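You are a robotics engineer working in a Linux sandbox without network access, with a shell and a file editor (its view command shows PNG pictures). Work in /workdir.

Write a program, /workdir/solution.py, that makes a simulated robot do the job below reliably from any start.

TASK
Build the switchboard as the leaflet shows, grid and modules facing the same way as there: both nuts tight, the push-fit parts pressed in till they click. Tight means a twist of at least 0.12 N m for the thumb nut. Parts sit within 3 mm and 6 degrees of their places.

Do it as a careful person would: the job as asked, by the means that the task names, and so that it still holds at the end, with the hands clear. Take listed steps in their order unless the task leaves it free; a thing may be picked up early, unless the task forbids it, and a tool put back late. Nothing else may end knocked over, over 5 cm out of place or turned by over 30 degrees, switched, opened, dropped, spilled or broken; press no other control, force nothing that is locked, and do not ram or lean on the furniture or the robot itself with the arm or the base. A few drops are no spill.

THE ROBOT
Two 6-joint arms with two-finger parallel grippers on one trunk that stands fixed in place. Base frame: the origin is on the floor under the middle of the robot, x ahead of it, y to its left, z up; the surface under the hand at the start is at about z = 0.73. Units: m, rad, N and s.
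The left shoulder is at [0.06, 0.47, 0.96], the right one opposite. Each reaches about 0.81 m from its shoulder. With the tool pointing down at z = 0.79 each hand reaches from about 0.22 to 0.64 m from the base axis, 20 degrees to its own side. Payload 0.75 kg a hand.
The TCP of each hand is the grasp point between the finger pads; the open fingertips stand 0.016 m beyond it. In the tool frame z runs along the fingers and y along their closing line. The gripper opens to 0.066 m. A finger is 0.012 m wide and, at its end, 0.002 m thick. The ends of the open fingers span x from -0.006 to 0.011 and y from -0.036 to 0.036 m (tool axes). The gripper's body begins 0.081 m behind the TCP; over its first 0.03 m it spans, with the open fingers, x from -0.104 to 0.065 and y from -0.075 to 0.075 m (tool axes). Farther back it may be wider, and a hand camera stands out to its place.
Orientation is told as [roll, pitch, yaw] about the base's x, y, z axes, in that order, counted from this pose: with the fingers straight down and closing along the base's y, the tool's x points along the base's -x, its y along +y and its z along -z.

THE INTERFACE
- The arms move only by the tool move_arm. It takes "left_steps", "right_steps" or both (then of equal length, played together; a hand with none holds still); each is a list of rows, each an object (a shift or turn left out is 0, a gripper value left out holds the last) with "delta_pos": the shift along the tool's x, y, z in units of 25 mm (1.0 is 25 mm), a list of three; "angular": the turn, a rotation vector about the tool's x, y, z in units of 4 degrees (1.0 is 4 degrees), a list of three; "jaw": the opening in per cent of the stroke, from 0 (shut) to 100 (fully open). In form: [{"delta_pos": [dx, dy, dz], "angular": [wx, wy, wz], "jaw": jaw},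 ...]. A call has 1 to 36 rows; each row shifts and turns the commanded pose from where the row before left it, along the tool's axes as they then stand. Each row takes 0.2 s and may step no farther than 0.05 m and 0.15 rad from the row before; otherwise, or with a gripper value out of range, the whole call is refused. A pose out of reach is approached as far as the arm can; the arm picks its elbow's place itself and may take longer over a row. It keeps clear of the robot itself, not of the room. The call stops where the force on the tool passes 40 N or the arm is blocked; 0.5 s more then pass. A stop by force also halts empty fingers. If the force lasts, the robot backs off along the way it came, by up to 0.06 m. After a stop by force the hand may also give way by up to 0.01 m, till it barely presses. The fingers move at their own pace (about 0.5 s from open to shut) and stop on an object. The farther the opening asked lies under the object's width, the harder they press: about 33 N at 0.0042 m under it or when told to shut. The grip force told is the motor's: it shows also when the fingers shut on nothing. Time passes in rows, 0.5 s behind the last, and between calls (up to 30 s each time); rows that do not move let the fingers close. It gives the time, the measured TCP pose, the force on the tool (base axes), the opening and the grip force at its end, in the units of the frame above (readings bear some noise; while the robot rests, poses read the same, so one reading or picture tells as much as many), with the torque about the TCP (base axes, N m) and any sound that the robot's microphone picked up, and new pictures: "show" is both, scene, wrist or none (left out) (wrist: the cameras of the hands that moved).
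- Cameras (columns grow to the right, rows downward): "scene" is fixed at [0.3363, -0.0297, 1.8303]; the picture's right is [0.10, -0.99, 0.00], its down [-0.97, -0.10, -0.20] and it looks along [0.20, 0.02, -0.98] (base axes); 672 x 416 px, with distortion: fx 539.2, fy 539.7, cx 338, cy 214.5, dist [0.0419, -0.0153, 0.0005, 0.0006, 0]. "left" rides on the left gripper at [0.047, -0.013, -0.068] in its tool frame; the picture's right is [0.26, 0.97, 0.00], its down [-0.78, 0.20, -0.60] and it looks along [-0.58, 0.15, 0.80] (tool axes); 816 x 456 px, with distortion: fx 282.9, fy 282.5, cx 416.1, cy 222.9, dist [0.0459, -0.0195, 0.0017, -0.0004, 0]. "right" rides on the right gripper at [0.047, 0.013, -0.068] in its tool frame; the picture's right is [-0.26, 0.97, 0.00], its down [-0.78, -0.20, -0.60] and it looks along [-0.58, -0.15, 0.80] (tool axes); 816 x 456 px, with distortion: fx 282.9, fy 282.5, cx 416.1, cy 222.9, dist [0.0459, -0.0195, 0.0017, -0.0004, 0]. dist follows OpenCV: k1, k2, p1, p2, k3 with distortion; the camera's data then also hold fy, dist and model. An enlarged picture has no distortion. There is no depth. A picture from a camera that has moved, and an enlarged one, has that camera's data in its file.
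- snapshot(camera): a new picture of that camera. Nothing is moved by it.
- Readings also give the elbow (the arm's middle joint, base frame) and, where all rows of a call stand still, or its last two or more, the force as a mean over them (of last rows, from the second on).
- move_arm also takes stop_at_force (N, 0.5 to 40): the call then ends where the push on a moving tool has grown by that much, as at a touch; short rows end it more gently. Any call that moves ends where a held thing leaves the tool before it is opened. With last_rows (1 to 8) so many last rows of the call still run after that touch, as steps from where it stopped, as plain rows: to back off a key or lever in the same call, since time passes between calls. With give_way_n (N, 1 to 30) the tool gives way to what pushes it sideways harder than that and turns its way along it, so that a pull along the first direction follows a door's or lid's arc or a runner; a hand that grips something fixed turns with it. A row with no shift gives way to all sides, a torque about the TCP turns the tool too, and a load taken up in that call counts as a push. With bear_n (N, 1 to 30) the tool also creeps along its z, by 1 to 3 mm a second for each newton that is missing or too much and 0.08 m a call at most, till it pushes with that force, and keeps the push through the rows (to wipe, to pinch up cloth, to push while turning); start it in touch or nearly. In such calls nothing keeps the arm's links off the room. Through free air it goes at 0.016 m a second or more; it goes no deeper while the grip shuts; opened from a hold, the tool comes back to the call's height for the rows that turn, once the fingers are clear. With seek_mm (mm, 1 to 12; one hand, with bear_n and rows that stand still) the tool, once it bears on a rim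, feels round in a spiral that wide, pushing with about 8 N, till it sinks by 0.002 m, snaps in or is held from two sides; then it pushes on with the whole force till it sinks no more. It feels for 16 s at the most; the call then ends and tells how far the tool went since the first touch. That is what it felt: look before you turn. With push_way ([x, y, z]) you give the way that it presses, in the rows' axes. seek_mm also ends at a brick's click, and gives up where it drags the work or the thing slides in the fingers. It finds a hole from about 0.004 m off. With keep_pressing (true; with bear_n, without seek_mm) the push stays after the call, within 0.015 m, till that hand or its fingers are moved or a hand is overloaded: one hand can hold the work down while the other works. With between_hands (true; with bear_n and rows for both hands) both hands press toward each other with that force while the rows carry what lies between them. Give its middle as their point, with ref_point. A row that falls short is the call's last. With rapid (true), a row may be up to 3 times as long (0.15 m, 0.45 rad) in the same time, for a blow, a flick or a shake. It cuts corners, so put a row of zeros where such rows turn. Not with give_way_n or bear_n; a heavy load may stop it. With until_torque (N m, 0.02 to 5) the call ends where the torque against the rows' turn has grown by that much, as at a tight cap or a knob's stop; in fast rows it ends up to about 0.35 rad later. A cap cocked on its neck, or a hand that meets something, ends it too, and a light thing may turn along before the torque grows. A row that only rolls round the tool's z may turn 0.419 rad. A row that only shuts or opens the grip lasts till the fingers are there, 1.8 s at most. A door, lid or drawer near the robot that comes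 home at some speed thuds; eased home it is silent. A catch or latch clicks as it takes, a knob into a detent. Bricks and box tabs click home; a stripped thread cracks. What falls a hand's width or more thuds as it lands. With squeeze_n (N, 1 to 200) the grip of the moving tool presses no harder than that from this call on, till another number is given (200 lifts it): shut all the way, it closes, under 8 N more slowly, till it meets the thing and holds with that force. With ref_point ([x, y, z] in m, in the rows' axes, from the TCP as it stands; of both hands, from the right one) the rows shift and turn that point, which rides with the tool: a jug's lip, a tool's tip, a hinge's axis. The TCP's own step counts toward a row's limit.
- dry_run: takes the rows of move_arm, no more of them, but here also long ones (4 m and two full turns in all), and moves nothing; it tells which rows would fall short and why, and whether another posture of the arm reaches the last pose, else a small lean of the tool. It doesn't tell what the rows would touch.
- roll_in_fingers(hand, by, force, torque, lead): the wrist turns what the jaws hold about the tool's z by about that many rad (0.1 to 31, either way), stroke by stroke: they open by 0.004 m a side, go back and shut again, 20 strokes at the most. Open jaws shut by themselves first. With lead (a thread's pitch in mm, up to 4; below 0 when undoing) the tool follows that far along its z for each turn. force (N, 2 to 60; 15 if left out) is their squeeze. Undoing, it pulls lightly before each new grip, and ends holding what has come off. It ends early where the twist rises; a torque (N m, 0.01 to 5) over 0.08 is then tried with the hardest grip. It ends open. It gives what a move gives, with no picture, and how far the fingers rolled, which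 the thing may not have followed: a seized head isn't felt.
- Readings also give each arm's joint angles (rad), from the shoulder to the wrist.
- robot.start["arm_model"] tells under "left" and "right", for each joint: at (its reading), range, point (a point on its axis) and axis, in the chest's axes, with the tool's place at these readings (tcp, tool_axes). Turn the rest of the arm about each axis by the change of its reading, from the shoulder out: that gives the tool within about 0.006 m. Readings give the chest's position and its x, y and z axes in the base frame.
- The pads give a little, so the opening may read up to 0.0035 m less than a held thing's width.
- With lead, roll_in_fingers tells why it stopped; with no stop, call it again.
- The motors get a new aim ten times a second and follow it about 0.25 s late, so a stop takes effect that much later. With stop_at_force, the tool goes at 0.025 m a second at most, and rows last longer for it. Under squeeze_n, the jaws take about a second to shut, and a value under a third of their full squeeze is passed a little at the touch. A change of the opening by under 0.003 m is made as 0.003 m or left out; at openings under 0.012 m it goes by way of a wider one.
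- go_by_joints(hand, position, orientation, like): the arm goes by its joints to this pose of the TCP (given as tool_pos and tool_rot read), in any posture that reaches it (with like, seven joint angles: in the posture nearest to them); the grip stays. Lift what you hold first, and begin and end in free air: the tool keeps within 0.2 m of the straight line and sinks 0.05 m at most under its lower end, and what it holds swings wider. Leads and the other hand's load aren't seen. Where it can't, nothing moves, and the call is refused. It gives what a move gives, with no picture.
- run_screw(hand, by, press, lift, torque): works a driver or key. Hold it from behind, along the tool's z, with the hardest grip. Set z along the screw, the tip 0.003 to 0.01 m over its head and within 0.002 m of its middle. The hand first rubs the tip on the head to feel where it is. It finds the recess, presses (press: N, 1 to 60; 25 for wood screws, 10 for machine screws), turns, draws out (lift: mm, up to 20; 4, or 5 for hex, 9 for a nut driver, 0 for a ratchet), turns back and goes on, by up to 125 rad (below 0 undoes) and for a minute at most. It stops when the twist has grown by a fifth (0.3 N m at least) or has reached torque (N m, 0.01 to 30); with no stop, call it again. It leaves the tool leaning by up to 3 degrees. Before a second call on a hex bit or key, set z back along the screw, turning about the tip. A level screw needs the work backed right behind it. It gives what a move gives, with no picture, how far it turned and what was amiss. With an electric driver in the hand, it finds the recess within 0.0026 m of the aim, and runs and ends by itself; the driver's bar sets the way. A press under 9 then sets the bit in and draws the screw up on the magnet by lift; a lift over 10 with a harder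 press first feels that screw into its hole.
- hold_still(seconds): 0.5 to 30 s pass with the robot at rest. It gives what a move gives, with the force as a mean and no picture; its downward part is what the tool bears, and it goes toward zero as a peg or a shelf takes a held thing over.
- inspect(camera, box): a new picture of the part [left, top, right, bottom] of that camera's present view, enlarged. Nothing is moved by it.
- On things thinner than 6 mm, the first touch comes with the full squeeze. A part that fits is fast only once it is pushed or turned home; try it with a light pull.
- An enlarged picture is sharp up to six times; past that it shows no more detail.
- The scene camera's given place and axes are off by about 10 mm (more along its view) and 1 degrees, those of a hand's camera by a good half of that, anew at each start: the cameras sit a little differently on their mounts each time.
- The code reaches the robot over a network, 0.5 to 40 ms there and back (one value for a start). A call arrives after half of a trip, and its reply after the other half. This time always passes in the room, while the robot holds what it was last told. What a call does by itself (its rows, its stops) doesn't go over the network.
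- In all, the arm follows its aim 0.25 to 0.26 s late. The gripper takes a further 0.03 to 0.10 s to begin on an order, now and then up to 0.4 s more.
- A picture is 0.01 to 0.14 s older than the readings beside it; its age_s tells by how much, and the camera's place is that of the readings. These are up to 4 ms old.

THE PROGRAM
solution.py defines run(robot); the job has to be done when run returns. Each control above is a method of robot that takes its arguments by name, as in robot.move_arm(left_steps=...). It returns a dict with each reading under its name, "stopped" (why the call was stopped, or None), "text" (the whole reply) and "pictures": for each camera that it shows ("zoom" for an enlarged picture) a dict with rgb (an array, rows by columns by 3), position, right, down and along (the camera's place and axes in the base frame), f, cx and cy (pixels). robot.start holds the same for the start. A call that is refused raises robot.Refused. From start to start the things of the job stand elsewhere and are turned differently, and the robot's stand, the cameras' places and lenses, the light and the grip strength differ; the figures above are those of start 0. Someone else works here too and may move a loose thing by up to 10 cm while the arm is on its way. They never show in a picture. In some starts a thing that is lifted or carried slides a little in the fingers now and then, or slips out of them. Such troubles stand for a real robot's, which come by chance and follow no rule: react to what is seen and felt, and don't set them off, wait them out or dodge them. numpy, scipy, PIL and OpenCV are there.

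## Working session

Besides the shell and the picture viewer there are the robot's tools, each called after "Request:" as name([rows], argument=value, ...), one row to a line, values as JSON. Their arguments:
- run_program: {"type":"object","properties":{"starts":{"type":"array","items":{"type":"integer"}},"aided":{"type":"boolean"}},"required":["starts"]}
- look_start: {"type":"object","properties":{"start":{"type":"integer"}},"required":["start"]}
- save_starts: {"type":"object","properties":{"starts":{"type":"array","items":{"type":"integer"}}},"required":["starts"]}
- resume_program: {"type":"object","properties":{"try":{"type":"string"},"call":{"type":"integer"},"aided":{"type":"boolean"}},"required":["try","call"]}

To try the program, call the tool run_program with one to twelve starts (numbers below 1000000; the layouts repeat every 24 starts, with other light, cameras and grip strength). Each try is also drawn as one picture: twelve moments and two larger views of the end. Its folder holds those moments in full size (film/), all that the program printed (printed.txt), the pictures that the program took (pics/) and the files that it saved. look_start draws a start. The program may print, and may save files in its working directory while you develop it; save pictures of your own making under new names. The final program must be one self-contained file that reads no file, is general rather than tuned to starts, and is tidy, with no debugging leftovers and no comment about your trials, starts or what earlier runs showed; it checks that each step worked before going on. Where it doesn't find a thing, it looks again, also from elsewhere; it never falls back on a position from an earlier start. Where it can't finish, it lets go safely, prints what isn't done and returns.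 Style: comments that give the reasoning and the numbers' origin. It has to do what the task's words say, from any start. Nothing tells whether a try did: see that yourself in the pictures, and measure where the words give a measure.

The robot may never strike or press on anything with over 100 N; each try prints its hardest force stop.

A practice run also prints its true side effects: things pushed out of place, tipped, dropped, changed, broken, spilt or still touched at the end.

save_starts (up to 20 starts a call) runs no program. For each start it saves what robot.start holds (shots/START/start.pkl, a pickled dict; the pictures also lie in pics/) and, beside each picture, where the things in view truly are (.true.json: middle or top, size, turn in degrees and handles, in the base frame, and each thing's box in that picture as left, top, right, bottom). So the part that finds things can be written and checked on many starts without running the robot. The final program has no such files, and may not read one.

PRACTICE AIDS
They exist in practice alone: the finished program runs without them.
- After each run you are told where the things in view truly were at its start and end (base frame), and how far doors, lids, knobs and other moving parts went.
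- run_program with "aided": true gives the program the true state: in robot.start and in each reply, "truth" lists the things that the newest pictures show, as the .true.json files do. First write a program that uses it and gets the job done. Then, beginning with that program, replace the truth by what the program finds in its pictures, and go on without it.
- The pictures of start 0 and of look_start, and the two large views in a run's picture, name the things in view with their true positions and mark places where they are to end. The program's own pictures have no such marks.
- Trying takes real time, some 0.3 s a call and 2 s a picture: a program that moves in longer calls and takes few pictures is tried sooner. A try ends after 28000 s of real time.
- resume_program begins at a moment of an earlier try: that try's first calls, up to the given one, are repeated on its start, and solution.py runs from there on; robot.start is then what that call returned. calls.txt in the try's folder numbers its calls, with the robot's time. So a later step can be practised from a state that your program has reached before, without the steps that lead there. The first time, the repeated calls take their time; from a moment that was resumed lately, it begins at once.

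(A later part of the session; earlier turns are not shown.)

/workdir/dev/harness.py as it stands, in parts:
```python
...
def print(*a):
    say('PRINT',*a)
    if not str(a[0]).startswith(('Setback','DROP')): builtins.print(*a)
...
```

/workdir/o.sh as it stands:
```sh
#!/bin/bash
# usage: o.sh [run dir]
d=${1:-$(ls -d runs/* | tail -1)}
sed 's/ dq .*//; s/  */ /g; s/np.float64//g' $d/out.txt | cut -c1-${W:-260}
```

Request:
run_program(starts=[138,139,140,141,142,143,144,145,146,147,148,149])

```text
start 138: the program ran to its end; ended at 1285 s after 1274 calls; force stops 0; side effects: none; picture: runs/065_start138/film.png
truly, at the start (base frame, m): switchboard case middle [0.633, -0.004, 0.755], turned -94.0 degrees; module grid middle [0.69, 0.26, 0.737], turned -95.0 degrees; red terminal bar middle [0.481, 0.041, 0.738], turned -71.0 degrees; thumb nut middle [0.566, -0.151, 0.735], turned -99.0 degrees; thumb nut middle [0.429, -0.171, 0.735], turned -75.0 degrees; pilot module middle [0.585, -0.253, 0.746], turned -79.0 degrees; switch module middle [0.548, 0.345, 0.747], turned -94.0 degrees; switch module middle [0.468, 0.271, 0.747], turned -63.0 degrees; fan regulator middle [0.437, -0.058, 0.749], turned -124.0 degrees; fuse module middle [0.496, -0.322, 0.746], turned -117.0 degrees; switch module middle [0.572, 0.21, 0.747], turned -80.0 degrees; outlet module middle [0.371, 0.176, 0.745], turned -75.0 degrees; outlet module middle [0.492, 0.167, 0.745], turned -59.0 degrees; switch module middle [0.5, 0.101, 0.747], turned -97.0 degrees; regulator knob middle [0.505, -0.175, 0.737], turned -116.0 degrees; cover plate middle [0.708, -0.237, 0.741], turned -88.0 degrees
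truly, at the end (base frame, m): switchboard case middle [0.359, -0.004, 0.755], turned -93.0 degrees; module grid middle [0.359, -0.003, 0.773], turned -93.0 degrees; thumb nut middle [0.355, -0.09, 0.775], turned -58.0 degrees; pilot module middle [0.397, 0.058, 0.774], turned -92.0 degrees; switch module middle [0.321, -0.064, 0.775], turned -93.0 degrees; switch module middle [0.396, 0.032, 0.775], turned -93.0 degrees; fan regulator middle [0.393, -0.03, 0.777], turned -92.0 degrees; fuse module middle [0.391, -0.067, 0.775], turned -93.0 degrees; switch module middle [0.395, 0.006, 0.775], turned -93.0 degrees; outlet module middle [0.323, -0.026, 0.773], turned -93.0 degrees; outlet module middle [0.325, 0.023, 0.773], turned -93.0 degrees; switch module middle [0.327, 0.061, 0.775], turned -92.0 degrees; regulator knob middle [0.393, -0.03, 0.795], turned -59.0 degrees; cover plate middle [0.359, -0.004, 0.777], turned -93.0 degrees
Setback: the red bar is not where it was.
The switchboard is built.

start 139: the program ran to its end; ended at 1337 s after 1305 calls; force stops 0; side effects: none; picture: runs/065_start139/film.png
truly, at the start (base frame, m): switchboard case middle [0.605, -0.004, 0.755], turned -99.0 degrees; module grid middle [0.689, 0.252, 0.737], turned -87.0 degrees; red terminal bar middle [0.443, 0.052, 0.738], turned -87.0 degrees; black terminal bar middle [0.457, -0.036, 0.738], turned -88.0 degrees; thumb nut middle [0.424, -0.11, 0.735], turned -105.0 degrees; thumb nut middle [0.486, -0.111, 0.735], turned -83.0 degrees; pilot module middle [0.587, -0.288, 0.746], turned -105.0 degrees; switch module middle [0.472, 0.264, 0.747], turned -114.0 degrees; switch module middle [0.483, 0.216, 0.747], turned -94.0 degrees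; fan regulator middle [0.58, -0.183, 0.749], turned -70.0 degrees; fuse module middle [0.499, -0.333, 0.746], turned -74.0 degrees; switch module middle [0.498, 0.146, 0.747], turned -65.0 degrees; outlet module middle [0.389, 0.215, 0.745], turned -81.0 degrees; outlet module middle [0.391, 0.136, 0.745], turned -112.0 degrees; switch module middle [0.573, 0.14, 0.747], turned -95.0 degrees; regulator knob middle [0.401, -0.238, 0.737], turned -123.0 degrees
truly, at the end (base frame, m): switchboard case middle [0.343, 0.007, 0.755], turned -92.0 degrees; module grid middle [0.343, 0.008, 0.773], turned -92.0 degrees; pilot module middle [0.38, 0.069, 0.774], turned -91.0 degrees; switch module middle [0.31, 0.071, 0.775], turned -92.0 degrees; switch module middle [0.379, 0.043, 0.775], turned -92.0 degrees; fan regulator middle [0.377, -0.019, 0.777], turned -92.0 degrees; fuse module middle [0.376, -0.056, 0.775], turned -92.0 degrees; switch module middle [0.378, 0.018, 0.775], turned -92.0 degrees; outlet module middle [0.307, -0.016, 0.773], turned -92.0 degrees; outlet module middle [0.309, 0.033, 0.773], turned -92.0 degrees; switch module middle [0.306, -0.054, 0.775], turned -92.0 degrees; regulator knob middle [0.377, -0.019, 0.795], turned -96.0 degrees; cover plate middle [0.343, 0.007, 0.777], turned -92.0 degrees
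The switchboard is built.

start 140: the program ran to its end; ended at 1348 s after 1380 calls; force stops 0; side effects: none; picture: runs/065_start140/film.png
truly, at the start (base frame, m): switchboard case middle [0.604, 0.009, 0.755], turned -95.0 degrees; module grid middle [0.694, 0.26, 0.737], turned -100.0 degrees; red terminal bar middle [0.453, 0.017, 0.738], turned -58.0 degrees; black terminal bar middle [0.451, -0.086, 0.738], turned -121.0 degrees; thumb nut middle [0.482, -0.149, 0.735], turned -121.0 degrees; thumb nut middle [0.396, -0.144, 0.735], turned -61.0 degrees; pilot module middle [0.568, -0.28, 0.746], turned -97.0 degrees; switch module middle [0.564, 0.33, 0.747], turned -107.0 degrees; switch module middle [0.561, 0.267, 0.747], turned -96.0 degrees; fan regulator middle [0.546, -0.166, 0.749], turned -91.0 degrees; fuse module middle [0.454, -0.318, 0.746], turned -107.0 degrees; switch module middle [0.504, 0.156, 0.747], turned -73.0 degrees; outlet module middle [0.484, 0.309, 0.745], turned -119.0 degrees; outlet module middle [0.362, 0.098, 0.745], turned -79.0 degrees; switch module middle [0.568, 0.173, 0.747], turned -84.0 degrees; regulator knob middle [0.386, -0.201, 0.737], turned -113.0 degrees
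truly, at the end (base frame, m): switchboard case middle [0.346, 0.004, 0.755], turned -92.0 degrees; module grid middle [0.346, 0.005, 0.773], turned -92.0 degrees; pilot module middle [0.383, 0.066, 0.774], turned -91.0 degrees; switch module middle [0.309, -0.057, 0.775], turned -92.0 degrees; switch module middle [0.313, 0.068, 0.775], turned -92.0 degrees; fan regulator middle [0.38, -0.022, 0.777], turned -92.0 degrees; fuse module middle [0.379, -0.059, 0.775], turned -92.0 degrees; switch module middle [0.382, 0.04, 0.775], turned -92.0 degrees; outlet module middle [0.31, -0.019, 0.773], turned -92.0 degrees; outlet module middle [0.312, 0.03, 0.773], turned -92.0 degrees; switch module middle [0.381, 0.015, 0.775], turned -92.0 degrees; regulator knob middle [0.38, -0.022, 0.795], turned -24.0 degrees; cover plate middle [0.346, 0.004, 0.777], turned -92.0 degrees
The switchboard is built.

start 141: the program ran to its end; ended at 1413 s after 1366 calls; force stops 0; side effects: none; picture: runs/065_start141/film.png
truly, at the start (base frame, m): switchboard case middle [0.62, -0.022, 0.755], turned -90.0 degrees; module grid middle [0.699, 0.235, 0.737], turned -86.0 degrees; red terminal bar middle [0.462, 0.097, 0.738], turned -106.0 degrees; black terminal bar middle [0.506, -0.074, 0.738], turned -71.0 degrees; thumb nut middle [0.578, -0.168, 0.735], turned -74.0 degrees; thumb nut middle [0.455, -0.186, 0.735], turned -74.0 degrees; pilot module middle [0.558, -0.217, 0.746], turned -117.0 degrees; switch module middle [0.503, 0.205, 0.747], turned -94.0 degrees; switch module middle [0.504, 0.266, 0.747], turned -52.0 degrees; fan regulator middle [0.436, -0.054, 0.749], turned -127.0 degrees; fuse module middle [0.477, -0.317, 0.746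], turned -108.0 degrees; switch module middle [0.57, 0.205, 0.747], turned -65.0 degrees; outlet module middle [0.383, 0.168, 0.745], turned -57.0 degrees; outlet module middle [0.359, 0.095, 0.745], turned -101.0 degrees; switch module middle [0.457, 0.031, 0.747], turned -79.0 degrees; regulator knob middle [0.473, -0.225, 0.737], turned -80.0 degrees
truly, at the end (base frame, m): switchboard case middle [0.347, -0.007, 0.755], turned -89.0 degrees; module grid middle [0.348, -0.006, 0.773], turned -89.0 degrees; thumb nut middle [0.349, -0.093, 0.775], turned -103.0 degrees; pilot module middle [0.382, 0.057, 0.774], turned -89.0 degrees; switch module middle [0.383, 0.005, 0.775], turned -89.0 degrees; switch module middle [0.382, 0.031, 0.775], turned -89.0 degrees; fan regulator middle [0.383, -0.031, 0.777], turned -89.0 degrees; fuse module middle [0.384, -0.068, 0.775], turned -89.0 degrees; switch module middle [0.312, 0.056, 0.775], turned -89.0 degrees; outlet module middle [0.313, -0.031, 0.773], turned -89.0 degrees; outlet module middle [0.313, 0.018, 0.773], turned -89.0 degrees; switch module middle [0.314, -0.069, 0.775], turned -89.0 degrees; regulator knob middle [0.383, -0.031, 0.795], turned -50.0 degrees; cover plate middle [0.347, -0.007, 0.777], turned -89.0 degrees
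Setback: the switch is not where it was.
A part has popped loose.
The switchboard is built.

start 142: the program ran to its end; ended at 1418 s after 1391 calls; force stops 0; side effects: none; picture: runs/065_start142/film.png
truly, at the start (base frame, m): switchboard case middle [0.642, -0.02, 0.755], turned -99.0 degrees; module grid middle [0.692, 0.22, 0.737], turned -88.0 degrees; red terminal bar middle [0.482, 0.067, 0.738], turned -124.0 degrees; black terminal bar middle [0.45, -0.018, 0.738], turned -105.0 degrees; thumb nut middle [0.423, -0.114, 0.735], turned -64.0 degrees; thumb nut middle [0.467, -0.151, 0.735], turned -127.0 degrees; pilot module middle [0.561, -0.27, 0.746], turned -91.0 degrees; switch module middle [0.553, 0.33, 0.747], turned -63.0 degrees; switch module middle [0.479, 0.216, 0.747], turned -128.0 degrees; fan regulator middle [0.537, -0.178, 0.749], turned -93.0 degrees; fuse module middle [0.539, -0.357, 0.746], turned -90.0 degrees; switch module middle [0.55, 0.201, 0.747], turned -80.0 degrees; outlet module middle [0.441, 0.299, 0.745], turned -82.0 degrees; outlet module middle [0.432, 0.149, 0.745], turned -112.0 degrees; switch module middle [0.547, 0.133, 0.747], turned -82.0 degrees; regulator knob middle [0.509, -0.267, 0.737], turned -89.0 degrees
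truly, at the end (base frame, m): switchboard case middle [0.346, -0.001, 0.755], turned -90.0 degrees; module grid middle [0.346, 0.0, 0.773], turned -90.0 degrees; pilot module middle [0.381, 0.062, 0.774], turned -89.0 degrees; switch module middle [0.381, 0.037, 0.775], turned -89.0 degrees; switch module middle [0.311, 0.062, 0.775], turned -90.0 degrees; fan regulator middle [0.382, -0.026, 0.777], turned -90.0 degrees; fuse module middle [0.382, -0.063, 0.775], turned -90.0 degrees; switch module middle [0.381, 0.011, 0.775], turned -90.0 degrees; outlet module middle [0.311, 0.024, 0.773], turned -90.0 degrees; outlet module middle [0.312, -0.025, 0.773], turned -90.0 degrees; switch module middle [0.312, -0.063, 0.775], turned -90.0 degrees; regulator knob middle [0.382, -0.026, 0.795], turned -59.0 degrees; cover plate middle [0.346, -0.001, 0.777], turned -90.0 degrees
Setback: the black bar is not where it was.
Setback: the switch is not where it was.
Setback: the switch is not where it was.
Setback: the switch is not where it was.
A part has popped loose.
A part has popped loose.
The switchboard is built.

start 143: the program ran to its end; ended at 1313 s after 1326 calls; force stops 0; side effects: none; picture: runs/065_start143/film.png
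truly, at the start (base frame, m): switchboard case middle [0.636, -0.017, 0.755], turned -109.0 degrees; module grid middle [0.7, 0.25, 0.737], turned -88.0 degrees; red terminal bar middle [0.443, -0.022, 0.738], turned -119.0 degrees; black terminal bar middle [0.498, -0.041, 0.738], turned -91.0 degrees; thumb nut middle [0.481, -0.152, 0.735], turned -99.0 degrees; thumb nut middle [0.436, -0.102, 0.735], turned -115.0 degrees; pilot module middle [0.55, -0.257, 0.746], turned -83.0 degrees; switch module middle [0.491, 0.276, 0.747], turned -77.0 degrees; switch module middle [0.584, 0.271, 0.747], turned -89.0 degrees; fan regulator middle [0.57, -0.186, 0.749], turned -94.0 degrees; fuse module middle [0.566, -0.31, 0.746], turned -98.0 degrees; switch module middle [0.488, 0.224, 0.747], turned -98.0 degrees; outlet module middle [0.386, 0.234, 0.745], turned -117.0 degrees; outlet module middle [0.376, 0.147, 0.745], turned -106.0 degrees; switch module middle [0.458, 0.063, 0.747], turned -117.0 degrees; regulator knob middle [0.432, -0.256, 0.737], turned -97.0 degrees
truly, at the end (base frame, m): switchboard case middle [0.347, 0.005, 0.755], turned -90.0 degrees; module grid middle [0.348, 0.006, 0.773], turned -90.0 degrees; thumb nut middle [0.347, -0.081, 0.775], turned -166.0 degrees; pilot module middle [0.383, 0.068, 0.774], turned -90.0 degrees; switch module middle [0.383, 0.017, 0.775], turned -90.0 degrees; switch module middle [0.313, -0.057, 0.775], turned -90.0 degrees; fan regulator middle [0.383, -0.02, 0.777], turned -90.0 degrees; fuse module middle [0.383, -0.057, 0.775], turned -90.0 degrees; switch module middle [0.313, 0.068, 0.775], turned -90.0 degrees; outlet module middle [0.313, -0.019, 0.773], turned -90.0 degrees; outlet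 module middle [0.313, 0.03, 0.773], turned -90.0 degrees; switch module middle [0.383, 0.043, 0.775], turned -90.0 degrees; regulator knob middle [0.383, -0.02, 0.795], turned -36.0 degrees; cover plate middle [0.347, 0.005, 0.777], turned -90.0 degrees
Setback: the switch is not where it was.
Setback: the switch is not where it was.
Setback: the switch is not where it was.
The switchboard is built.

start 144: the program ran to its end; ended at 1407 s after 1392 calls; force stops 0; side effects: none; picture: runs/065_start144/film.png
truly, at the start (base frame, m): switchboard case middle [0.618, -0.027, 0.755], turned -86.0 degrees; module grid middle [0.72, 0.209, 0.737], turned -91.0 degrees; red terminal bar middle [0.621, 0.185, 0.738], turned -91.0 degrees; black terminal bar middle [0.507, -0.08, 0.738], turned -78.0 degrees; thumb nut middle [0.452, -0.103, 0.735], turned -54.0 degrees; thumb nut middle [0.414, -0.075, 0.735], turned -117.0 degrees; pilot module middle [0.586, -0.262, 0.746], turned -91.0 degrees; switch module middle [0.495, 0.268, 0.747], turned -85.0 degrees; switch module middle [0.601, 0.3, 0.747], turned -117.0 degrees; fan regulator middle [0.57, -0.196, 0.749], turned -95.0 degrees; fuse module middle [0.575, -0.311, 0.746], turned -105.0 degrees; switch module middle [0.575, 0.25, 0.747], turned -89.0 degrees; outlet module middle [0.412, 0.257, 0.745], turned -94.0 degrees; outlet module middle [0.497, 0.189, 0.745], turned -114.0 degrees; switch module middle [0.496, 0.121, 0.747], turned -99.0 degrees; regulator knob middle [0.357, -0.144, 0.737], turned -107.0 degrees
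truly, at the end (base frame, m): switchboard case middle [0.35, -0.002, 0.755], turned -91.0 degrees; module grid middle [0.35, -0.002, 0.773], turned -91.0 degrees; thumb nut middle [0.348, -0.088, 0.775], turned -120.0 degrees; pilot module middle [0.387, 0.06, 0.774], turned -91.0 degrees; switch module middle [0.386, 0.034, 0.775], turned -91.0 degrees; switch module middle [0.386, 0.009, 0.775], turned -91.0 degrees; fan regulator middle [0.385, -0.028, 0.777], turned -91.0 degrees; fuse module middle [0.384, -0.065, 0.775], turned -91.0 degrees; switch module middle [0.314, -0.063, 0.775], turned -91.0 degrees; outlet module middle [0.315, -0.025, 0.773], turned -91.0 degrees; outlet module middle [0.316, 0.024, 0.773], turned -91.0 degrees; switch module middle [0.317, 0.062, 0.775], turned -91.0 degrees; regulator knob middle [0.385, -0.028, 0.795], turned -79.0 degrees; cover plate middle [0.35, -0.002, 0.777], turned -91.0 degrees
The switchboard is built.

start 145: the program ran to its end; ended at 1404 s after 1339 calls; force stops 0; side effects: none; picture: runs/065_start145/film.png
truly, at the start (base frame, m): switchboard case middle [0.62, -0.018, 0.755], turned -80.0 degrees; module grid middle [0.709, 0.223, 0.737], turned -87.0 degrees; red terminal bar middle [0.455, 0.025, 0.738], turned -93.0 degrees; black terminal bar middle [0.48, -0.054, 0.738], turned -89.0 degrees; thumb nut middle [0.402, -0.033, 0.735], turned -102.0 degrees; thumb nut middle [0.571, -0.285, 0.735], turned -65.0 degrees; pilot module middle [0.442, -0.166, 0.746], turned -102.0 degrees; switch module middle [0.473, 0.18, 0.747], turned -92.0 degrees; switch module middle [0.522, 0.299, 0.747], turned -61.0 degrees; fan regulator middle [0.553, -0.189, 0.749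], turned -92.0 degrees; fuse module middle [0.507, -0.307, 0.746], turned -97.0 degrees; switch module middle [0.576, 0.216, 0.747], turned -112.0 degrees; outlet module middle [0.399, 0.182, 0.745], turned -125.0 degrees; outlet module middle [0.444, 0.106, 0.745], turned -83.0 degrees; switch module middle [0.557, 0.13, 0.747], turned -93.0 degrees; regulator knob middle [0.481, -0.254, 0.737], turned -81.0 degrees
truly, at the end (base frame, m): switchboard case middle [0.355, -0.006, 0.755], turned -89.0 degrees; module grid middle [0.354, -0.005, 0.773], turned -90.0 degrees; thumb nut middle [0.356, -0.092, 0.775], turned -106.0 degrees; pilot module middle [0.389, 0.058, 0.774], turned -89.0 degrees; switch module middle [0.32, -0.068, 0.775], turned -89.0 degrees; switch module middle [0.389, 0.032, 0.775], turned -90.0 degrees; fan regulator middle [0.39, -0.031, 0.777], turned -89.0 degrees; fuse module middle [0.39, -0.067, 0.775], turned -90.0 degrees; switch module middle [0.389, 0.006, 0.775], turned -90.0 degrees; outlet module middle [0.32, -0.03, 0.773], turned -90.0 degrees; outlet module middle [0.319, 0.019, 0.773], turned -90.0 degrees; switch module middle [0.319, 0.057, 0.775], turned -89.0 degrees; regulator knob middle [0.39, -0.031, 0.795], turned -19.0 degrees; cover plate middle [0.355, -0.006, 0.777], turned -89.0 degrees
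Setback: the switch is not in the fingers as it should be.
Setback: the switch slipped out of the fingers.
The switchboard is built.

start 146: the program ran to its end; ended at 1301 s after 1312 calls; force stops 0; side effects: none; picture: runs/065_start146/film.png
truly, at the start (base frame, m): switchboard case middle [0.652, -0.022, 0.755], turned -79.0 degrees; module grid middle [0.702, 0.277, 0.737], turned -90.0 degrees; red terminal bar middle [0.505, 0.12, 0.738], turned -89.0 degrees; black terminal bar middle [0.524, -0.116, 0.738], turned -94.0 degrees; thumb nut middle [0.407, -0.042, 0.735], turned -87.0 degrees; thumb nut middle [0.373, -0.073, 0.735], turned -108.0 degrees; pilot module middle [0.59, -0.268, 0.746], turned -81.0 degrees; switch module middle [0.47, 0.214, 0.747], turned -128.0 degrees; switch module middle [0.566, 0.27, 0.747], turned -78.0 degrees; fan regulator middle [0.539, -0.195, 0.749], turned -78.0 degrees; fuse module middle [0.503, -0.33, 0.746], turned -97.0 degrees; switch module middle [0.591, 0.212, 0.747], turned -89.0 degrees; outlet module middle [0.4, 0.187, 0.745], turned -61.0 degrees; outlet module middle [0.434, 0.096, 0.745], turned -71.0 degrees; switch module middle [0.592, 0.134, 0.747], turned -119.0 degrees; regulator knob middle [0.45, -0.189, 0.737], turned -116.0 degrees
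truly, at the end (base frame, m): switchboard case middle [0.351, -0.011, 0.755], turned -89.0 degrees; module grid middle [0.351, -0.01, 0.773], turned -90.0 degrees; thumb nut middle [0.352, -0.097, 0.775], turned -142.0 degrees; pilot module middle [0.385, 0.052, 0.774], turned -89.0 degrees; switch module middle [0.386, 0.001, 0.775], turned -90.0 degrees; switch module middle [0.386, 0.027, 0.775], turned -90.0 degrees; fan regulator middle [0.386, -0.036, 0.777], turned -89.0 degrees; fuse module middle [0.386, -0.073, 0.775], turned -90.0 degrees; switch module middle [0.315, 0.052, 0.775], turned -90.0 degrees; outlet module middle [0.316, -0.035, 0.773], turned -90.0 degrees; outlet module middle [0.316, 0.014, 0.773], turned -90.0 degrees; switch module middle [0.316, -0.073, 0.775], turned -90.0 degrees; regulator knob middle [0.386, -0.036, 0.795], turned -86.0 degrees; cover plate middle [0.351, -0.011, 0.777], turned -89.0 degrees
Setback: the red bar is not where it was.
The switchboard is built.

start 147: the program ran to its end; ended at 1352 s after 1280 calls; force stops 0; side effects: none; picture: runs/065_start147/film.png
truly, at the start (base frame, m): switchboard case middle [0.602, 0.011, 0.755], turned -94.0 degrees; module grid middle [0.702, 0.242, 0.737], turned -93.0 degrees; red terminal bar middle [0.442, 0.054, 0.738], turned -82.0 degrees; black terminal bar middle [0.48, -0.051, 0.738], turned -65.0 degrees; thumb nut middle [0.442, -0.157, 0.735], turned -62.0 degrees; thumb nut middle [0.585, -0.287, 0.735], turned -114.0 degrees; pilot module middle [0.566, -0.234, 0.746], turned -96.0 degrees; switch module middle [0.566, 0.329, 0.747], turned -80.0 degrees; switch module middle [0.485, 0.216, 0.747], turned -67.0 degrees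; fan regulator middle [0.575, -0.175, 0.749], turned -78.0 degrees; fuse module middle [0.522, -0.331, 0.746], turned -92.0 degrees; switch module middle [0.569, 0.258, 0.747], turned -109.0 degrees; outlet module middle [0.458, 0.294, 0.745], turned -83.0 degrees; outlet module middle [0.377, 0.131, 0.745], turned -125.0 degrees; switch module middle [0.556, 0.163, 0.747], turned -77.0 degrees; regulator knob middle [0.402, -0.179, 0.737], turned -97.0 degrees
truly, at the end (base frame, m): switchboard case middle [0.357, 0.006, 0.755], turned -92.0 degrees; module grid middle [0.357, 0.007, 0.773], turned -92.0 degrees; thumb nut middle [0.354, -0.08, 0.775], turned -42.0 degrees; pilot module middle [0.394, 0.068, 0.774], turned -92.0 degrees; switch module middle [0.392, 0.017, 0.775], turned -92.0 degrees; switch module middle [0.393, 0.042, 0.775], turned -92.0 degrees; fan regulator middle [0.391, -0.02, 0.777], turned -92.0 degrees; fuse module middle [0.389, -0.057, 0.775], turned -92.0 degrees; switch module middle [0.324, 0.071, 0.775], turned -92.0 degrees; outlet module middle [0.321, -0.016, 0.773], turned -92.0 degrees; outlet module middle [0.323, 0.033, 0.773], turned -92.0 degrees; switch module middle [0.319, -0.054, 0.775], turned -92.0 degrees; regulator knob middle [0.391, -0.02, 0.795], turned -70.0 degrees; cover plate middle [0.357, 0.006, 0.777], turned -92.0 degrees
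The switchboard is built.

start 148: the program ran to its end; ended at 1398 s after 1376 calls; force stops 0; side effects: none; picture: runs/065_start148/film.png
truly, at the start (base frame, m): switchboard case middle [0.625, -0.007, 0.755], turned -97.0 degrees; module grid middle [0.703, 0.224, 0.737], turned -92.0 degrees; red terminal bar middle [0.471, 0.031, 0.738], turned -67.0 degrees; black terminal bar middle [0.489, -0.053, 0.738], turned -108.0 degrees; thumb nut middle [0.412, -0.045, 0.735], turned -93.0 degrees; thumb nut middle [0.46, -0.162, 0.735], turned -67.0 degrees; pilot module middle [0.588, -0.263, 0.746], turned -98.0 degrees; switch module middle [0.568, 0.352, 0.747], turned -105.0 degrees; switch module middle [0.499, 0.223, 0.747], turned -64.0 degrees; fan regulator middle [0.554, -0.182, 0.749], turned -81.0 degrees; fuse module middle [0.544, -0.316, 0.746], turned -111.0 degrees; switch module middle [0.567, 0.2, 0.747], turned -116.0 degrees; outlet module middle [0.479, 0.298, 0.745], turned -121.0 degrees; outlet module middle [0.493, 0.138, 0.745], turned -78.0 degrees; switch module middle [0.559, 0.133, 0.747], turned -98.0 degrees; regulator knob middle [0.389, -0.241, 0.737], turned -82.0 degrees
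truly, at the end (base frame, m): switchboard case middle [0.346, 0.001, 0.755], turned -91.0 degrees; module grid middle [0.346, 0.002, 0.773], turned -91.0 degrees; thumb nut middle [0.344, -0.085, 0.775], turned -65.0 degrees; pilot module middle [0.382, 0.064, 0.774], turned -90.0 degrees; switch module middle [0.31, -0.06, 0.775], turned -91.0 degrees; switch module middle [0.382, 0.038, 0.775], turned -91.0 degrees; fan regulator middle [0.381, -0.024, 0.777], turned -91.0 degrees; fuse module middle [0.38, -0.061, 0.775], turned -91.0 degrees; switch module middle [0.312, 0.065, 0.775], turned -91.0 degrees; outlet module middle [0.311, -0.022, 0.773], turned -92.0 degrees; outlet module middle [0.312, 0.027, 0.773], turned -91.0 degrees; switch module middle [0.382, 0.012, 0.775], turned -91.0 degrees; regulator knob middle [0.381, -0.024, 0.795], turned -51.0 degrees; cover plate middle [0.346, 0.001, 0.777], turned -91.0 degrees
Setback: the red bar is not where it was.
The switchboard is built.

start 149: the program ran to its end; ended at 1331 s after 1302 calls; force stops 0; side effects: none; picture: runs/065_start149/film.png
truly, at the start (base frame, m): switchboard case middle [0.636, -0.023, 0.755], turned -78.0 degrees; module grid middle [0.696, 0.213, 0.737], turned -94.0 degrees; red terminal bar middle [0.478, 0.041, 0.738], turned -129.0 degrees; black terminal bar middle [0.467, -0.039, 0.738], turned -65.0 degrees; thumb nut middle [0.434, -0.122, 0.735], turned -120.0 degrees; thumb nut middle [0.429, -0.159, 0.735], turned -66.0 degrees; pilot module middle [0.549, -0.255, 0.746], turned -95.0 degrees; switch module middle [0.615, 0.354, 0.747], turned -100.0 degrees; switch module middle [0.55, 0.257, 0.747], turned -67.0 degrees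; fan regulator middle [0.544, -0.202, 0.749], turned -84.0 degrees; fuse module middle [0.546, -0.3, 0.746], turned -89.0 degrees; switch module middle [0.486, 0.111, 0.747], turned -79.0 degrees; outlet module middle [0.474, 0.301, 0.745], turned -56.0 degrees; outlet module middle [0.398, 0.19, 0.745], turned -102.0 degrees; switch module middle [0.551, 0.163, 0.747], turned -67.0 degrees; regulator knob middle [0.493, -0.284, 0.737], turned -107.0 degrees
truly, at the end (base frame, m): switchboard case middle [0.342, -0.009, 0.755], turned -88.0 degrees; module grid middle [0.342, -0.008, 0.773], turned -88.0 degrees; thumb nut middle [0.346, -0.095, 0.775], turned -62.0 degrees; pilot module middle [0.375, 0.056, 0.774], turned -87.0 degrees; switch module middle [0.31, -0.072, 0.775], turned -88.0 degrees; switch module middle [0.377, 0.005, 0.775], turned -88.0 degrees; fan regulator middle [0.378, -0.032, 0.777], turned -88.0 degrees; fuse module middle [0.38, -0.069, 0.775], turned -88.0 degrees; switch module middle [0.305, 0.053, 0.775], turned -87.0 degrees; outlet module middle [0.306, 0.015, 0.773], turned -88.0 degrees; outlet module middle [0.308, -0.034, 0.773], turned -88.0 degrees; switch module middle [0.376, 0.03, 0.775], turned -88.0 degrees; regulator knob middle [0.378, -0.032, 0.795], turned -75.0 degrees; cover plate middle [0.342, -0.009, 0.777], turned -88.0 degrees
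Setback: the switch is not where it was.
Setback: the switch is not where it was.
Setback: the switch is not where it was.
Setback: the switch is not where it was.
Setback: the switch is not where it was.
The switchboard is built.
```

```bash
cd /workdir; ls runs/065_start149 runs/065_start149/film; ls runs/065_start149/pics | wc -l; ls runs/065_start149/pics | head -20; head -60 runs/065_start149/calls.txt | cut -c1-200; cat ps.sh; grep -c "not where" runs/0{49,50}_*/printed.txt
```

```text
runs/065_start149:
calls.txt
film
film.png
pics
printed.txt
solution.py

runs/065_start149/film:
00_0s.png
01_71s.png
02_139s.png
03_248s.png
04_397s.png
05_558s.png
06_726s.png
07_915s.png
08_1007s.png
09_1131s.png
10_1224s.png
11_1331s.png
802
000_left.json
000_left.png
000_right.json
000_right.png
000_scene.json
000_scene.png
006_scene.json
006_scene.png
007_zoom.json
007_zoom.png
008_zoom.json
008_zoom.png
009_zoom.json
009_zoom.png
010_zoom.json
010_zoom.png
011_zoom.json
011_zoom.png
012_zoom.json
012_zoom.png
1 0.8 s go_by_joints
2 1.5 s go_by_joints
3 5.0 s move_arm
4 8.1 s move_arm
5 8.2 s snapshot
6 8.2 s inspect
7 9.0 s inspect
8 9.7 s inspect
9 10.2 s inspect
10 10.6 s inspect
11 11.0 s inspect
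12 11.4 s inspect
13 11.8 s inspect
14 12.1 s inspect
15 12.4 s inspect
16 12.8 s inspect
17 13.1 s inspect
18 13.3 s inspect
19 13.5 s inspect
20 13.8 s inspect
21 14.1 s inspect
22 14.2 s inspect
23 14.3 s inspect
24 14.5 s inspect
25 14.7 s inspect
26 14.8 s inspect
27 14.9 s inspect
28 15.1 s inspect
29 15.4 s inspect
30 15.5 s inspect
31 15.6 s inspect
32 15.7 s inspect
33 15.8 s inspect
34 15.9 s inspect
35 16.7 s move_arm
36 16.7 s snapshot
37 20.5 s move_arm
38 20.5 s snapshot
39 21.5 s move_arm
40 21.5 s snapshot
41 24.8 s move_arm
42 24.8 s snapshot
43 28.7 s move_arm
44 28.7 s snapshot
45 29.7 s move_arm
46 29.7 s snapshot
47 34.2 s move_arm
48 34.2 s snapshot
49 35.1 s move_arm
50 35.1 s snapshot
51 39.1 s move_arm
52 42.4 s move_arm
53 42.4 s snapshot
54 46.0 s move_arm
55 46.0 s snapshot
56 50.2 s move_arm
57 50.2 s snapshot
58 50.2 s inspect
59 50.3 s inspect
60 50.3 s inspect
for d in runs/$1_*; do echo "--- $d"; W=170 ./o.sh $d | grep -E 'PRINT|Error|Refused|real|passed its limit|out of reach' | sed 's/^ //' | cut -d' ' -f1,4- | sed 's/Setback: the/!/; s/ slipped out of the fingers./~/; s/ is not where it was./?/' | grep -v '~' | cut -c1-60 | awk '{k=$0; sub(/^[0-9]+ /,"",k); if(k==p) printf "+"; else printf "|%s",$0; p=k}'; echo; done
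runs/049_start84/printed.txt:0
runs/049_start85/printed.txt:0
runs/049_start86/printed.txt:0
runs/049_start87/printed.txt:0
runs/049_start88/printed.txt:1
runs/049_start89/printed.txt:1
runs/049_start90/printed.txt:0
runs/049_start91/printed.txt:1
runs/049_start92/printed.txt:0
runs/049_start93/printed.txt:0
runs/049_start94/printed.txt:0
runs/049_start95/printed.txt:1
runs/050_start100/printed.txt:0
runs/050_start101/printed.txt:0
runs/050_start102/printed.txt:0
runs/050_start103/printed.txt:0
runs/050_start104/printed.txt:0
runs/050_start105/printed.txt:0
runs/050_start106/printed.txt:2
runs/050_start107/printed.txt:0
runs/050_start96/printed.txt:2
runs/050_start97/printed.txt:1
runs/050_start98/printed.txt:0
runs/050_start99/printed.txt:0
```

View /workdir/runs/065_start149/film.png

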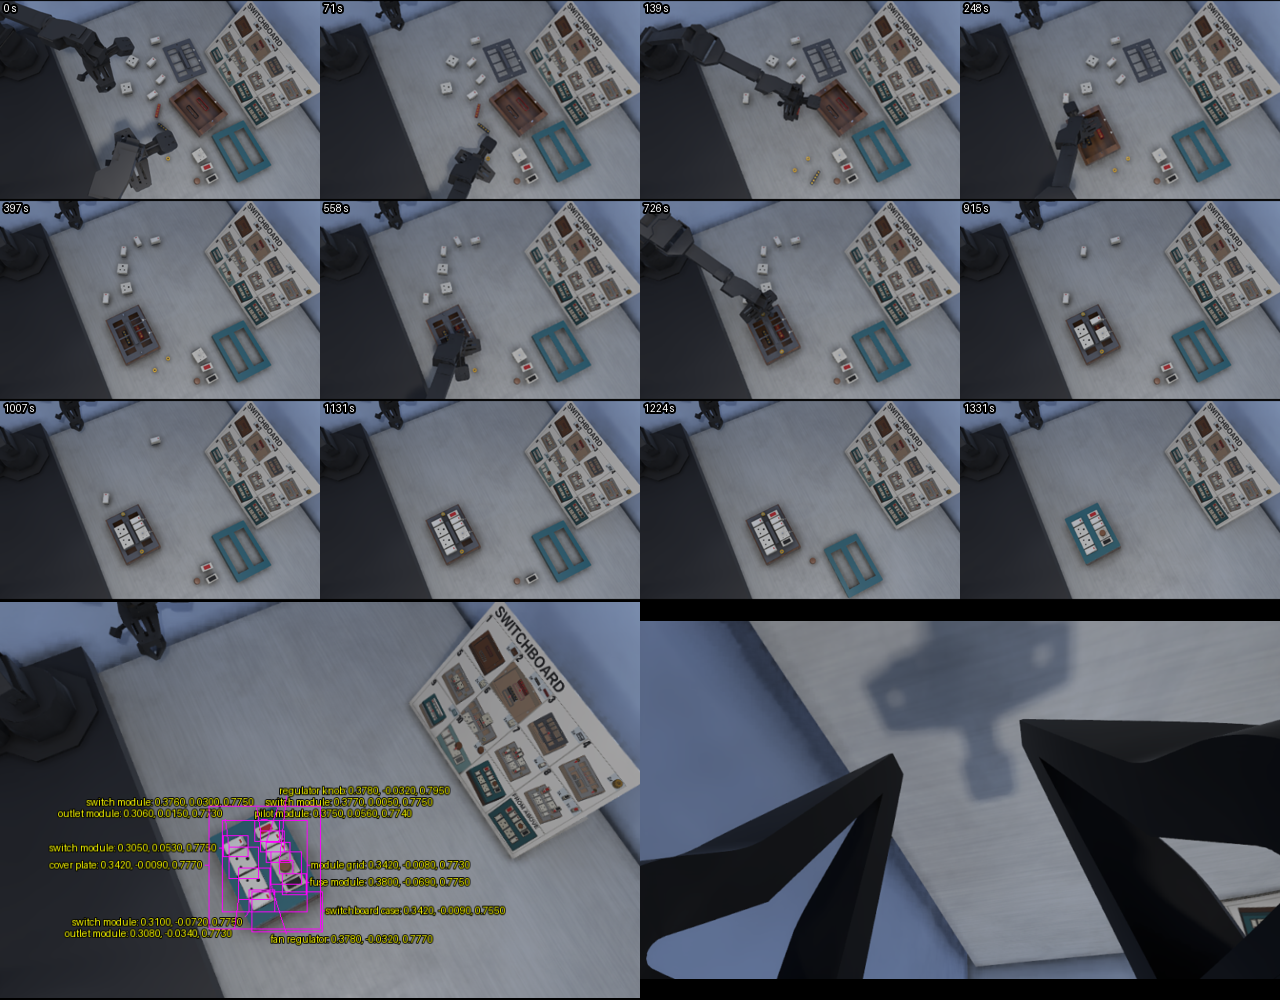

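```bash
cd /workdir && cat > w/seq.py <<'EOF'
import sys,glob,os,re
for r in sys.argv[1:]:
    pics={int(os.path.basename(f).split('_')[0]):os.path.basename(f).split('_')[1][:-4] for f in glob.glob(f'runs/{r}/pics/*.png')}
    line='';print(r)
    for l in open(f'runs/{r}/calls.txt'):
        n,t,_,name=l.split()[:4];n=int(n)
        c={'move_arm':'m','go_by_joints':'j','hold_still':'h','inspect':''}.get(name)
        if c is None:
            k=pics.get(n+1,'?')
            if k=='scene':
                if len(line)<26: print(line)
                line=f'{n} {t} ';continue
            c=k[0].upper()
        line+=c
EOF
python w/seq.py 065_start149 065_start143 065_start142 065_start141
```

```text
065_start149
jjmm
065_start143
jjmm
065_start142
jjmm
065_start141
jjmm
```

```bash
cd /workdir && ls runs/065_start149/pics | grep png | sed -n '28,60p' | tr '\n' ' '; sed -i 's/if len(line)<26: print(line)/print(line[:60])/' w/seq.py; python w/seq.py 065_start149
```

```text
031_zoom.png 032_zoom.png 033_zoom.png 034_zoom.png 035_zoom.png 036_zoom.png 038_left.png 041_left.png 043_left.png 045_left.png 048_left.png 050_right.png 053_right.png 055_right.png 059_right.png 061_right.png 064_scene.png 065_zoom.png 066_zoom.png 067_zoom.png 070_right.png 072_right.png 084_right.png 087_right.png 092_right.png 095_scene.png 096_zoom.png 097_zoom.png 098_zoom.png 099_zoom.png 1000_left.png 1002_left.png 1006_scene.png 065_start149
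jjmm
5 8.2 m?m?mLmLmLm?m?m?mm?m?m?m?mZjhjjhjjhmm?m?jhmm?m?m?m?jhm
187 190.2 mLm?jhjjhmm?m?m?jjhZjh?mjmmm?m?m?m?jhjjhmm?m?m?jjh
248 243.4 jhZmjmmmRm?m?m?jhmm?mRjhmm?m?mZmZjhmmLm?jhmm?m?m
309 300.6 mZjhjjhjjhmmLmLjhmm?m?m?mjhmjmmmm?m?mLm?jhjjhjjhjj
441 423.5 mjmmmRmRjhjjhjjhjmjmmm?jmjmmm?jmjhjjhjjhjjhjmmm?jm
621 621.4 mmZjhjjhjjhjjhjmjmmmRjmjmmm?jmjmmm?jmjmmm?jhjjhjjh
808 839.6 jhmm?m?m?jjhLjh?mmmmmmmmjmmm?m?m?mZjhjjhjjhmmRmRmR
1005 1028.0 jjh?jhLmmmmmmjmmmLm?mZmLjhjjhjjhjjhmmLm?mLjjhLjh
1070 1092.6 m?m?jhmm?m?m?jjh?jjhLjh?mmmmmmjmmm?m?mLm
1115 1137.9 jhmm?m?m?jjhRjjh?jjh?jh?mmmmmjmmm?m?mZm?jhjjhmmR
```

```bash
cd /workdir && cat > w/seq.py <<'EOF'
import sys,glob,os,re
for r in sys.argv[1:]:
    pics=sorted((int(os.path.basename(f).split('_')[0]),os.path.basename(f).split('_')[1][:-4]) for f in glob.glob(f'runs/{r}/pics/*.png'))[3:]
    pics=iter(pics);line='';used=[];print(r)
    for l in open(f'runs/{r}/calls.txt'):
        n,t,_,name=l.split()[:4];n=int(n)
        c={'move_arm':'m','go_by_joints':'j','hold_still':'h'}.get(name)
        if c is None:
            i,k=next(pics)
            if k=='scene':
                if len(line)<30: print(line,used)
                line=f'{n} {t} ';used=[i];continue
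            c='' if k=='zoom' else k[0].upper()
            if c: used.append(i)
        line+=c
EOF
python w/seq.py 065_start149 065_start143 065_start142 065_start141
```

```text
065_start149
jjmm []
5 8.2 mLmLmLmLmLmRmRmRmmRmRm [6, 38, 41, 43, 45, 48, 50, 53, 55, 59, 61]
84 78.6 mLmLjhmmLmLjhmmLm [95, 101, 104, 109, 112, 117]
167 163.3 mLmjhmmjmmmmLm [188, 195, 208]
259 254.5 mLmLjhmmLmLjhmmLm [287, 293, 295, 300, 303, 308]
281 274.7 mLmLjhmmLmLjhmmLm [310, 316, 318, 323, 325, 331]
331 323.3 mLmjhmjmmmmLm [362, 368, 379]
927 950.5 mLmLmmm [973, 978, 980]
938 961.5 mLmLmmm [984, 989, 991]
949 972.7 mLmLmmm [995, 1000, 1002]
960 984.0 mLmLmmm [1006, 1011, 1013]
971 995.1 mLmLmmm [1017, 1022, 1024]
065_start143
jjmm []
5 8.1 mLmLmLmLmLmRmRmRmmRmRm [6, 45, 48, 50, 52, 55, 57, 60, 62, 66, 68]
97 81.7 mRmRjhmmRmRjhmmRm [109, 118, 120, 126, 128, 134]
121 105.4 mLmmm [137, 145]
350 335.3 mLmLjhmmLmLjhmmLm [383, 391, 393, 398, 400, 405]
374 355.9 mLmLjhmmLmLjhmmLm [408, 416, 418, 423, 425, 431]
428 403.3 mLmjhmjmmmmLm [464, 472, 482]
922 922.9 mLmLmmm [968, 975, 977]
935 932.6 mLmLmmm [981, 988, 990]
065_start142
jjmm []
5 8.1 mLmLmLmLmLmRmRmRmmRmRm [6, 42, 45, 47, 49, 52, 54, 57, 59, 63, 65]
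93 83.9 mRmRmmm [105, 113, 115]
106 97.8 mLmLjhmmLmLjhmmLm [120, 135, 137, 143, 145, 151]
301 284.1 mLmLjhmmLmLjhmmLm [331, 338, 340, 345, 348, 353]
356 336.9 mLmLjhmmLmLjhmmLm [388, 395, 397, 402, 405, 410]
379 364.7 mLmjhmjmmmmLm [412, 419, 429]
906 921.8 mLmLmmm [953, 959, 961]
918 935.5 mLmLmmm [965, 971, 973]
930 949.4 mLmLmmm [977, 983, 985]
1306 1329.1  [1354]
065_start141
jjmm []
5 7.8 mLmLmLmLmLmRmRmRmmRmRm [6, 31, 34, 36, 38, 41, 43, 46, 48, 52, 54]
50 49.0 mLmLjhmmLmLjhmmLm [57, 65, 67, 73, 75, 81]
73 73.0 mRmRjhmmRmRjhmmRm [84, 92, 94, 100, 102, 108]
402 388.5 mLmjhjjhmjmmmmLm [437, 444, 457]
906 942.3 mLmLmmm [954, 959, 961]
1211 1241.6 mRmjhmjmmmmRm [1259, 1263, 1273]
```

```bash
cd /workdir && python - <<'EOF'
import cv2,numpy as np
L=[('149',978),('149',980),('149',1024),('143',977),('142',961),('141',961)]
ims=[cv2.imread(f'runs/065_start{s}/pics/{n}_left.png') for s,n in L]
cv2.imwrite('w/rej.png',np.vstack([np.hstack(ims[i:i+2]) for i in (0,2,4)]))
EOF
grep -B8 "the switch is not where" runs/064_start131/out.txt runs/064_start137/out.txt | cut -c1-220 | grep -v " tip "
```

```text
runs/064_start131/out.txt- 960  945.8 ===== advance 9 switch
runs/064_start131/out.txt- 960  945.8 ## pick switch@(371,179) left c0.2 lean6 w44
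runs/064_start131/out.txt- 962  951.2    look [ 0.1  0.2  0.3 -0.  -0.   0. ] cas:61 gri:48 cov:65 out:94 out:70 reg:81 swi:73 swi:52 pil:75 fus:72 kno:71 nut:78 nut:55
runs/064_start131/out.txt- 962  951.2    look [-0.   0.   0.1  0.  -0.  -0. ] cas:62 gri:56 cov:64 out:94 out:71 reg:81 swi:73 swi:53 pil:76 fus:72 kno:71 nut:78 nut:55
runs/064_start131/out.txt- 964  952.9    look [-0.1 -0.1  0.2  0.  -0.  -0. ] cas:68 gri:58 cov:62 out:96 out:65 reg:74 swi:57 swi:51 pil:88 fus:75 nut:64 nut:65
runs/064_start131/out.txt- 964  952.9    look [-0.  0.  0.  0. -0.  0.] cas:69 gri:59 cov:62 out:97 out:66 reg:75 swi:57 swi:13 pil:89 fus:75 nut:65 nut:62
runs/064_start131/out.txt: 964  952.9 PRINT Setback: the switch is not where it was.
--
runs/064_start137/out.txt-1133 1158.0    look [-0.  0.  0. -0. -0. -0.] swi:92
runs/064_start137/out.txt-1134 1158.0    look [-0. -0. -0.  0.  0. -0.] cov:82 pil:92 fus:89 kno:93
runs/064_start137/out.txt-1135 1158.0    AUDIT []
runs/064_start137/out.txt-1135 1158.0 ===== advance 10 switch
runs/064_start137/out.txt-1135 1158.0 ## pick switch@(303,241) left c0.1 lean0 w44
runs/064_start137/out.txt-1137 1163.2    look [-0.1 -0.2  0.  -0.  -0.  -0. ] cas:67 gri:74 out:97 out:75 reg:97 swi:89 swi:56 swi:88 swi:0 nut:75
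runs/064_start137/out.txt-1137 1163.2    look [ 0. -0.  0. -0.  0. -0.] cas:68 gri:75 out:98 out:76 reg:97 swi:89 swi:56 swi:89 swi:7 nut:79
runs/064_start137/out.txt:1137 1163.2 PRINT Setback: the switch is not where it was.
```

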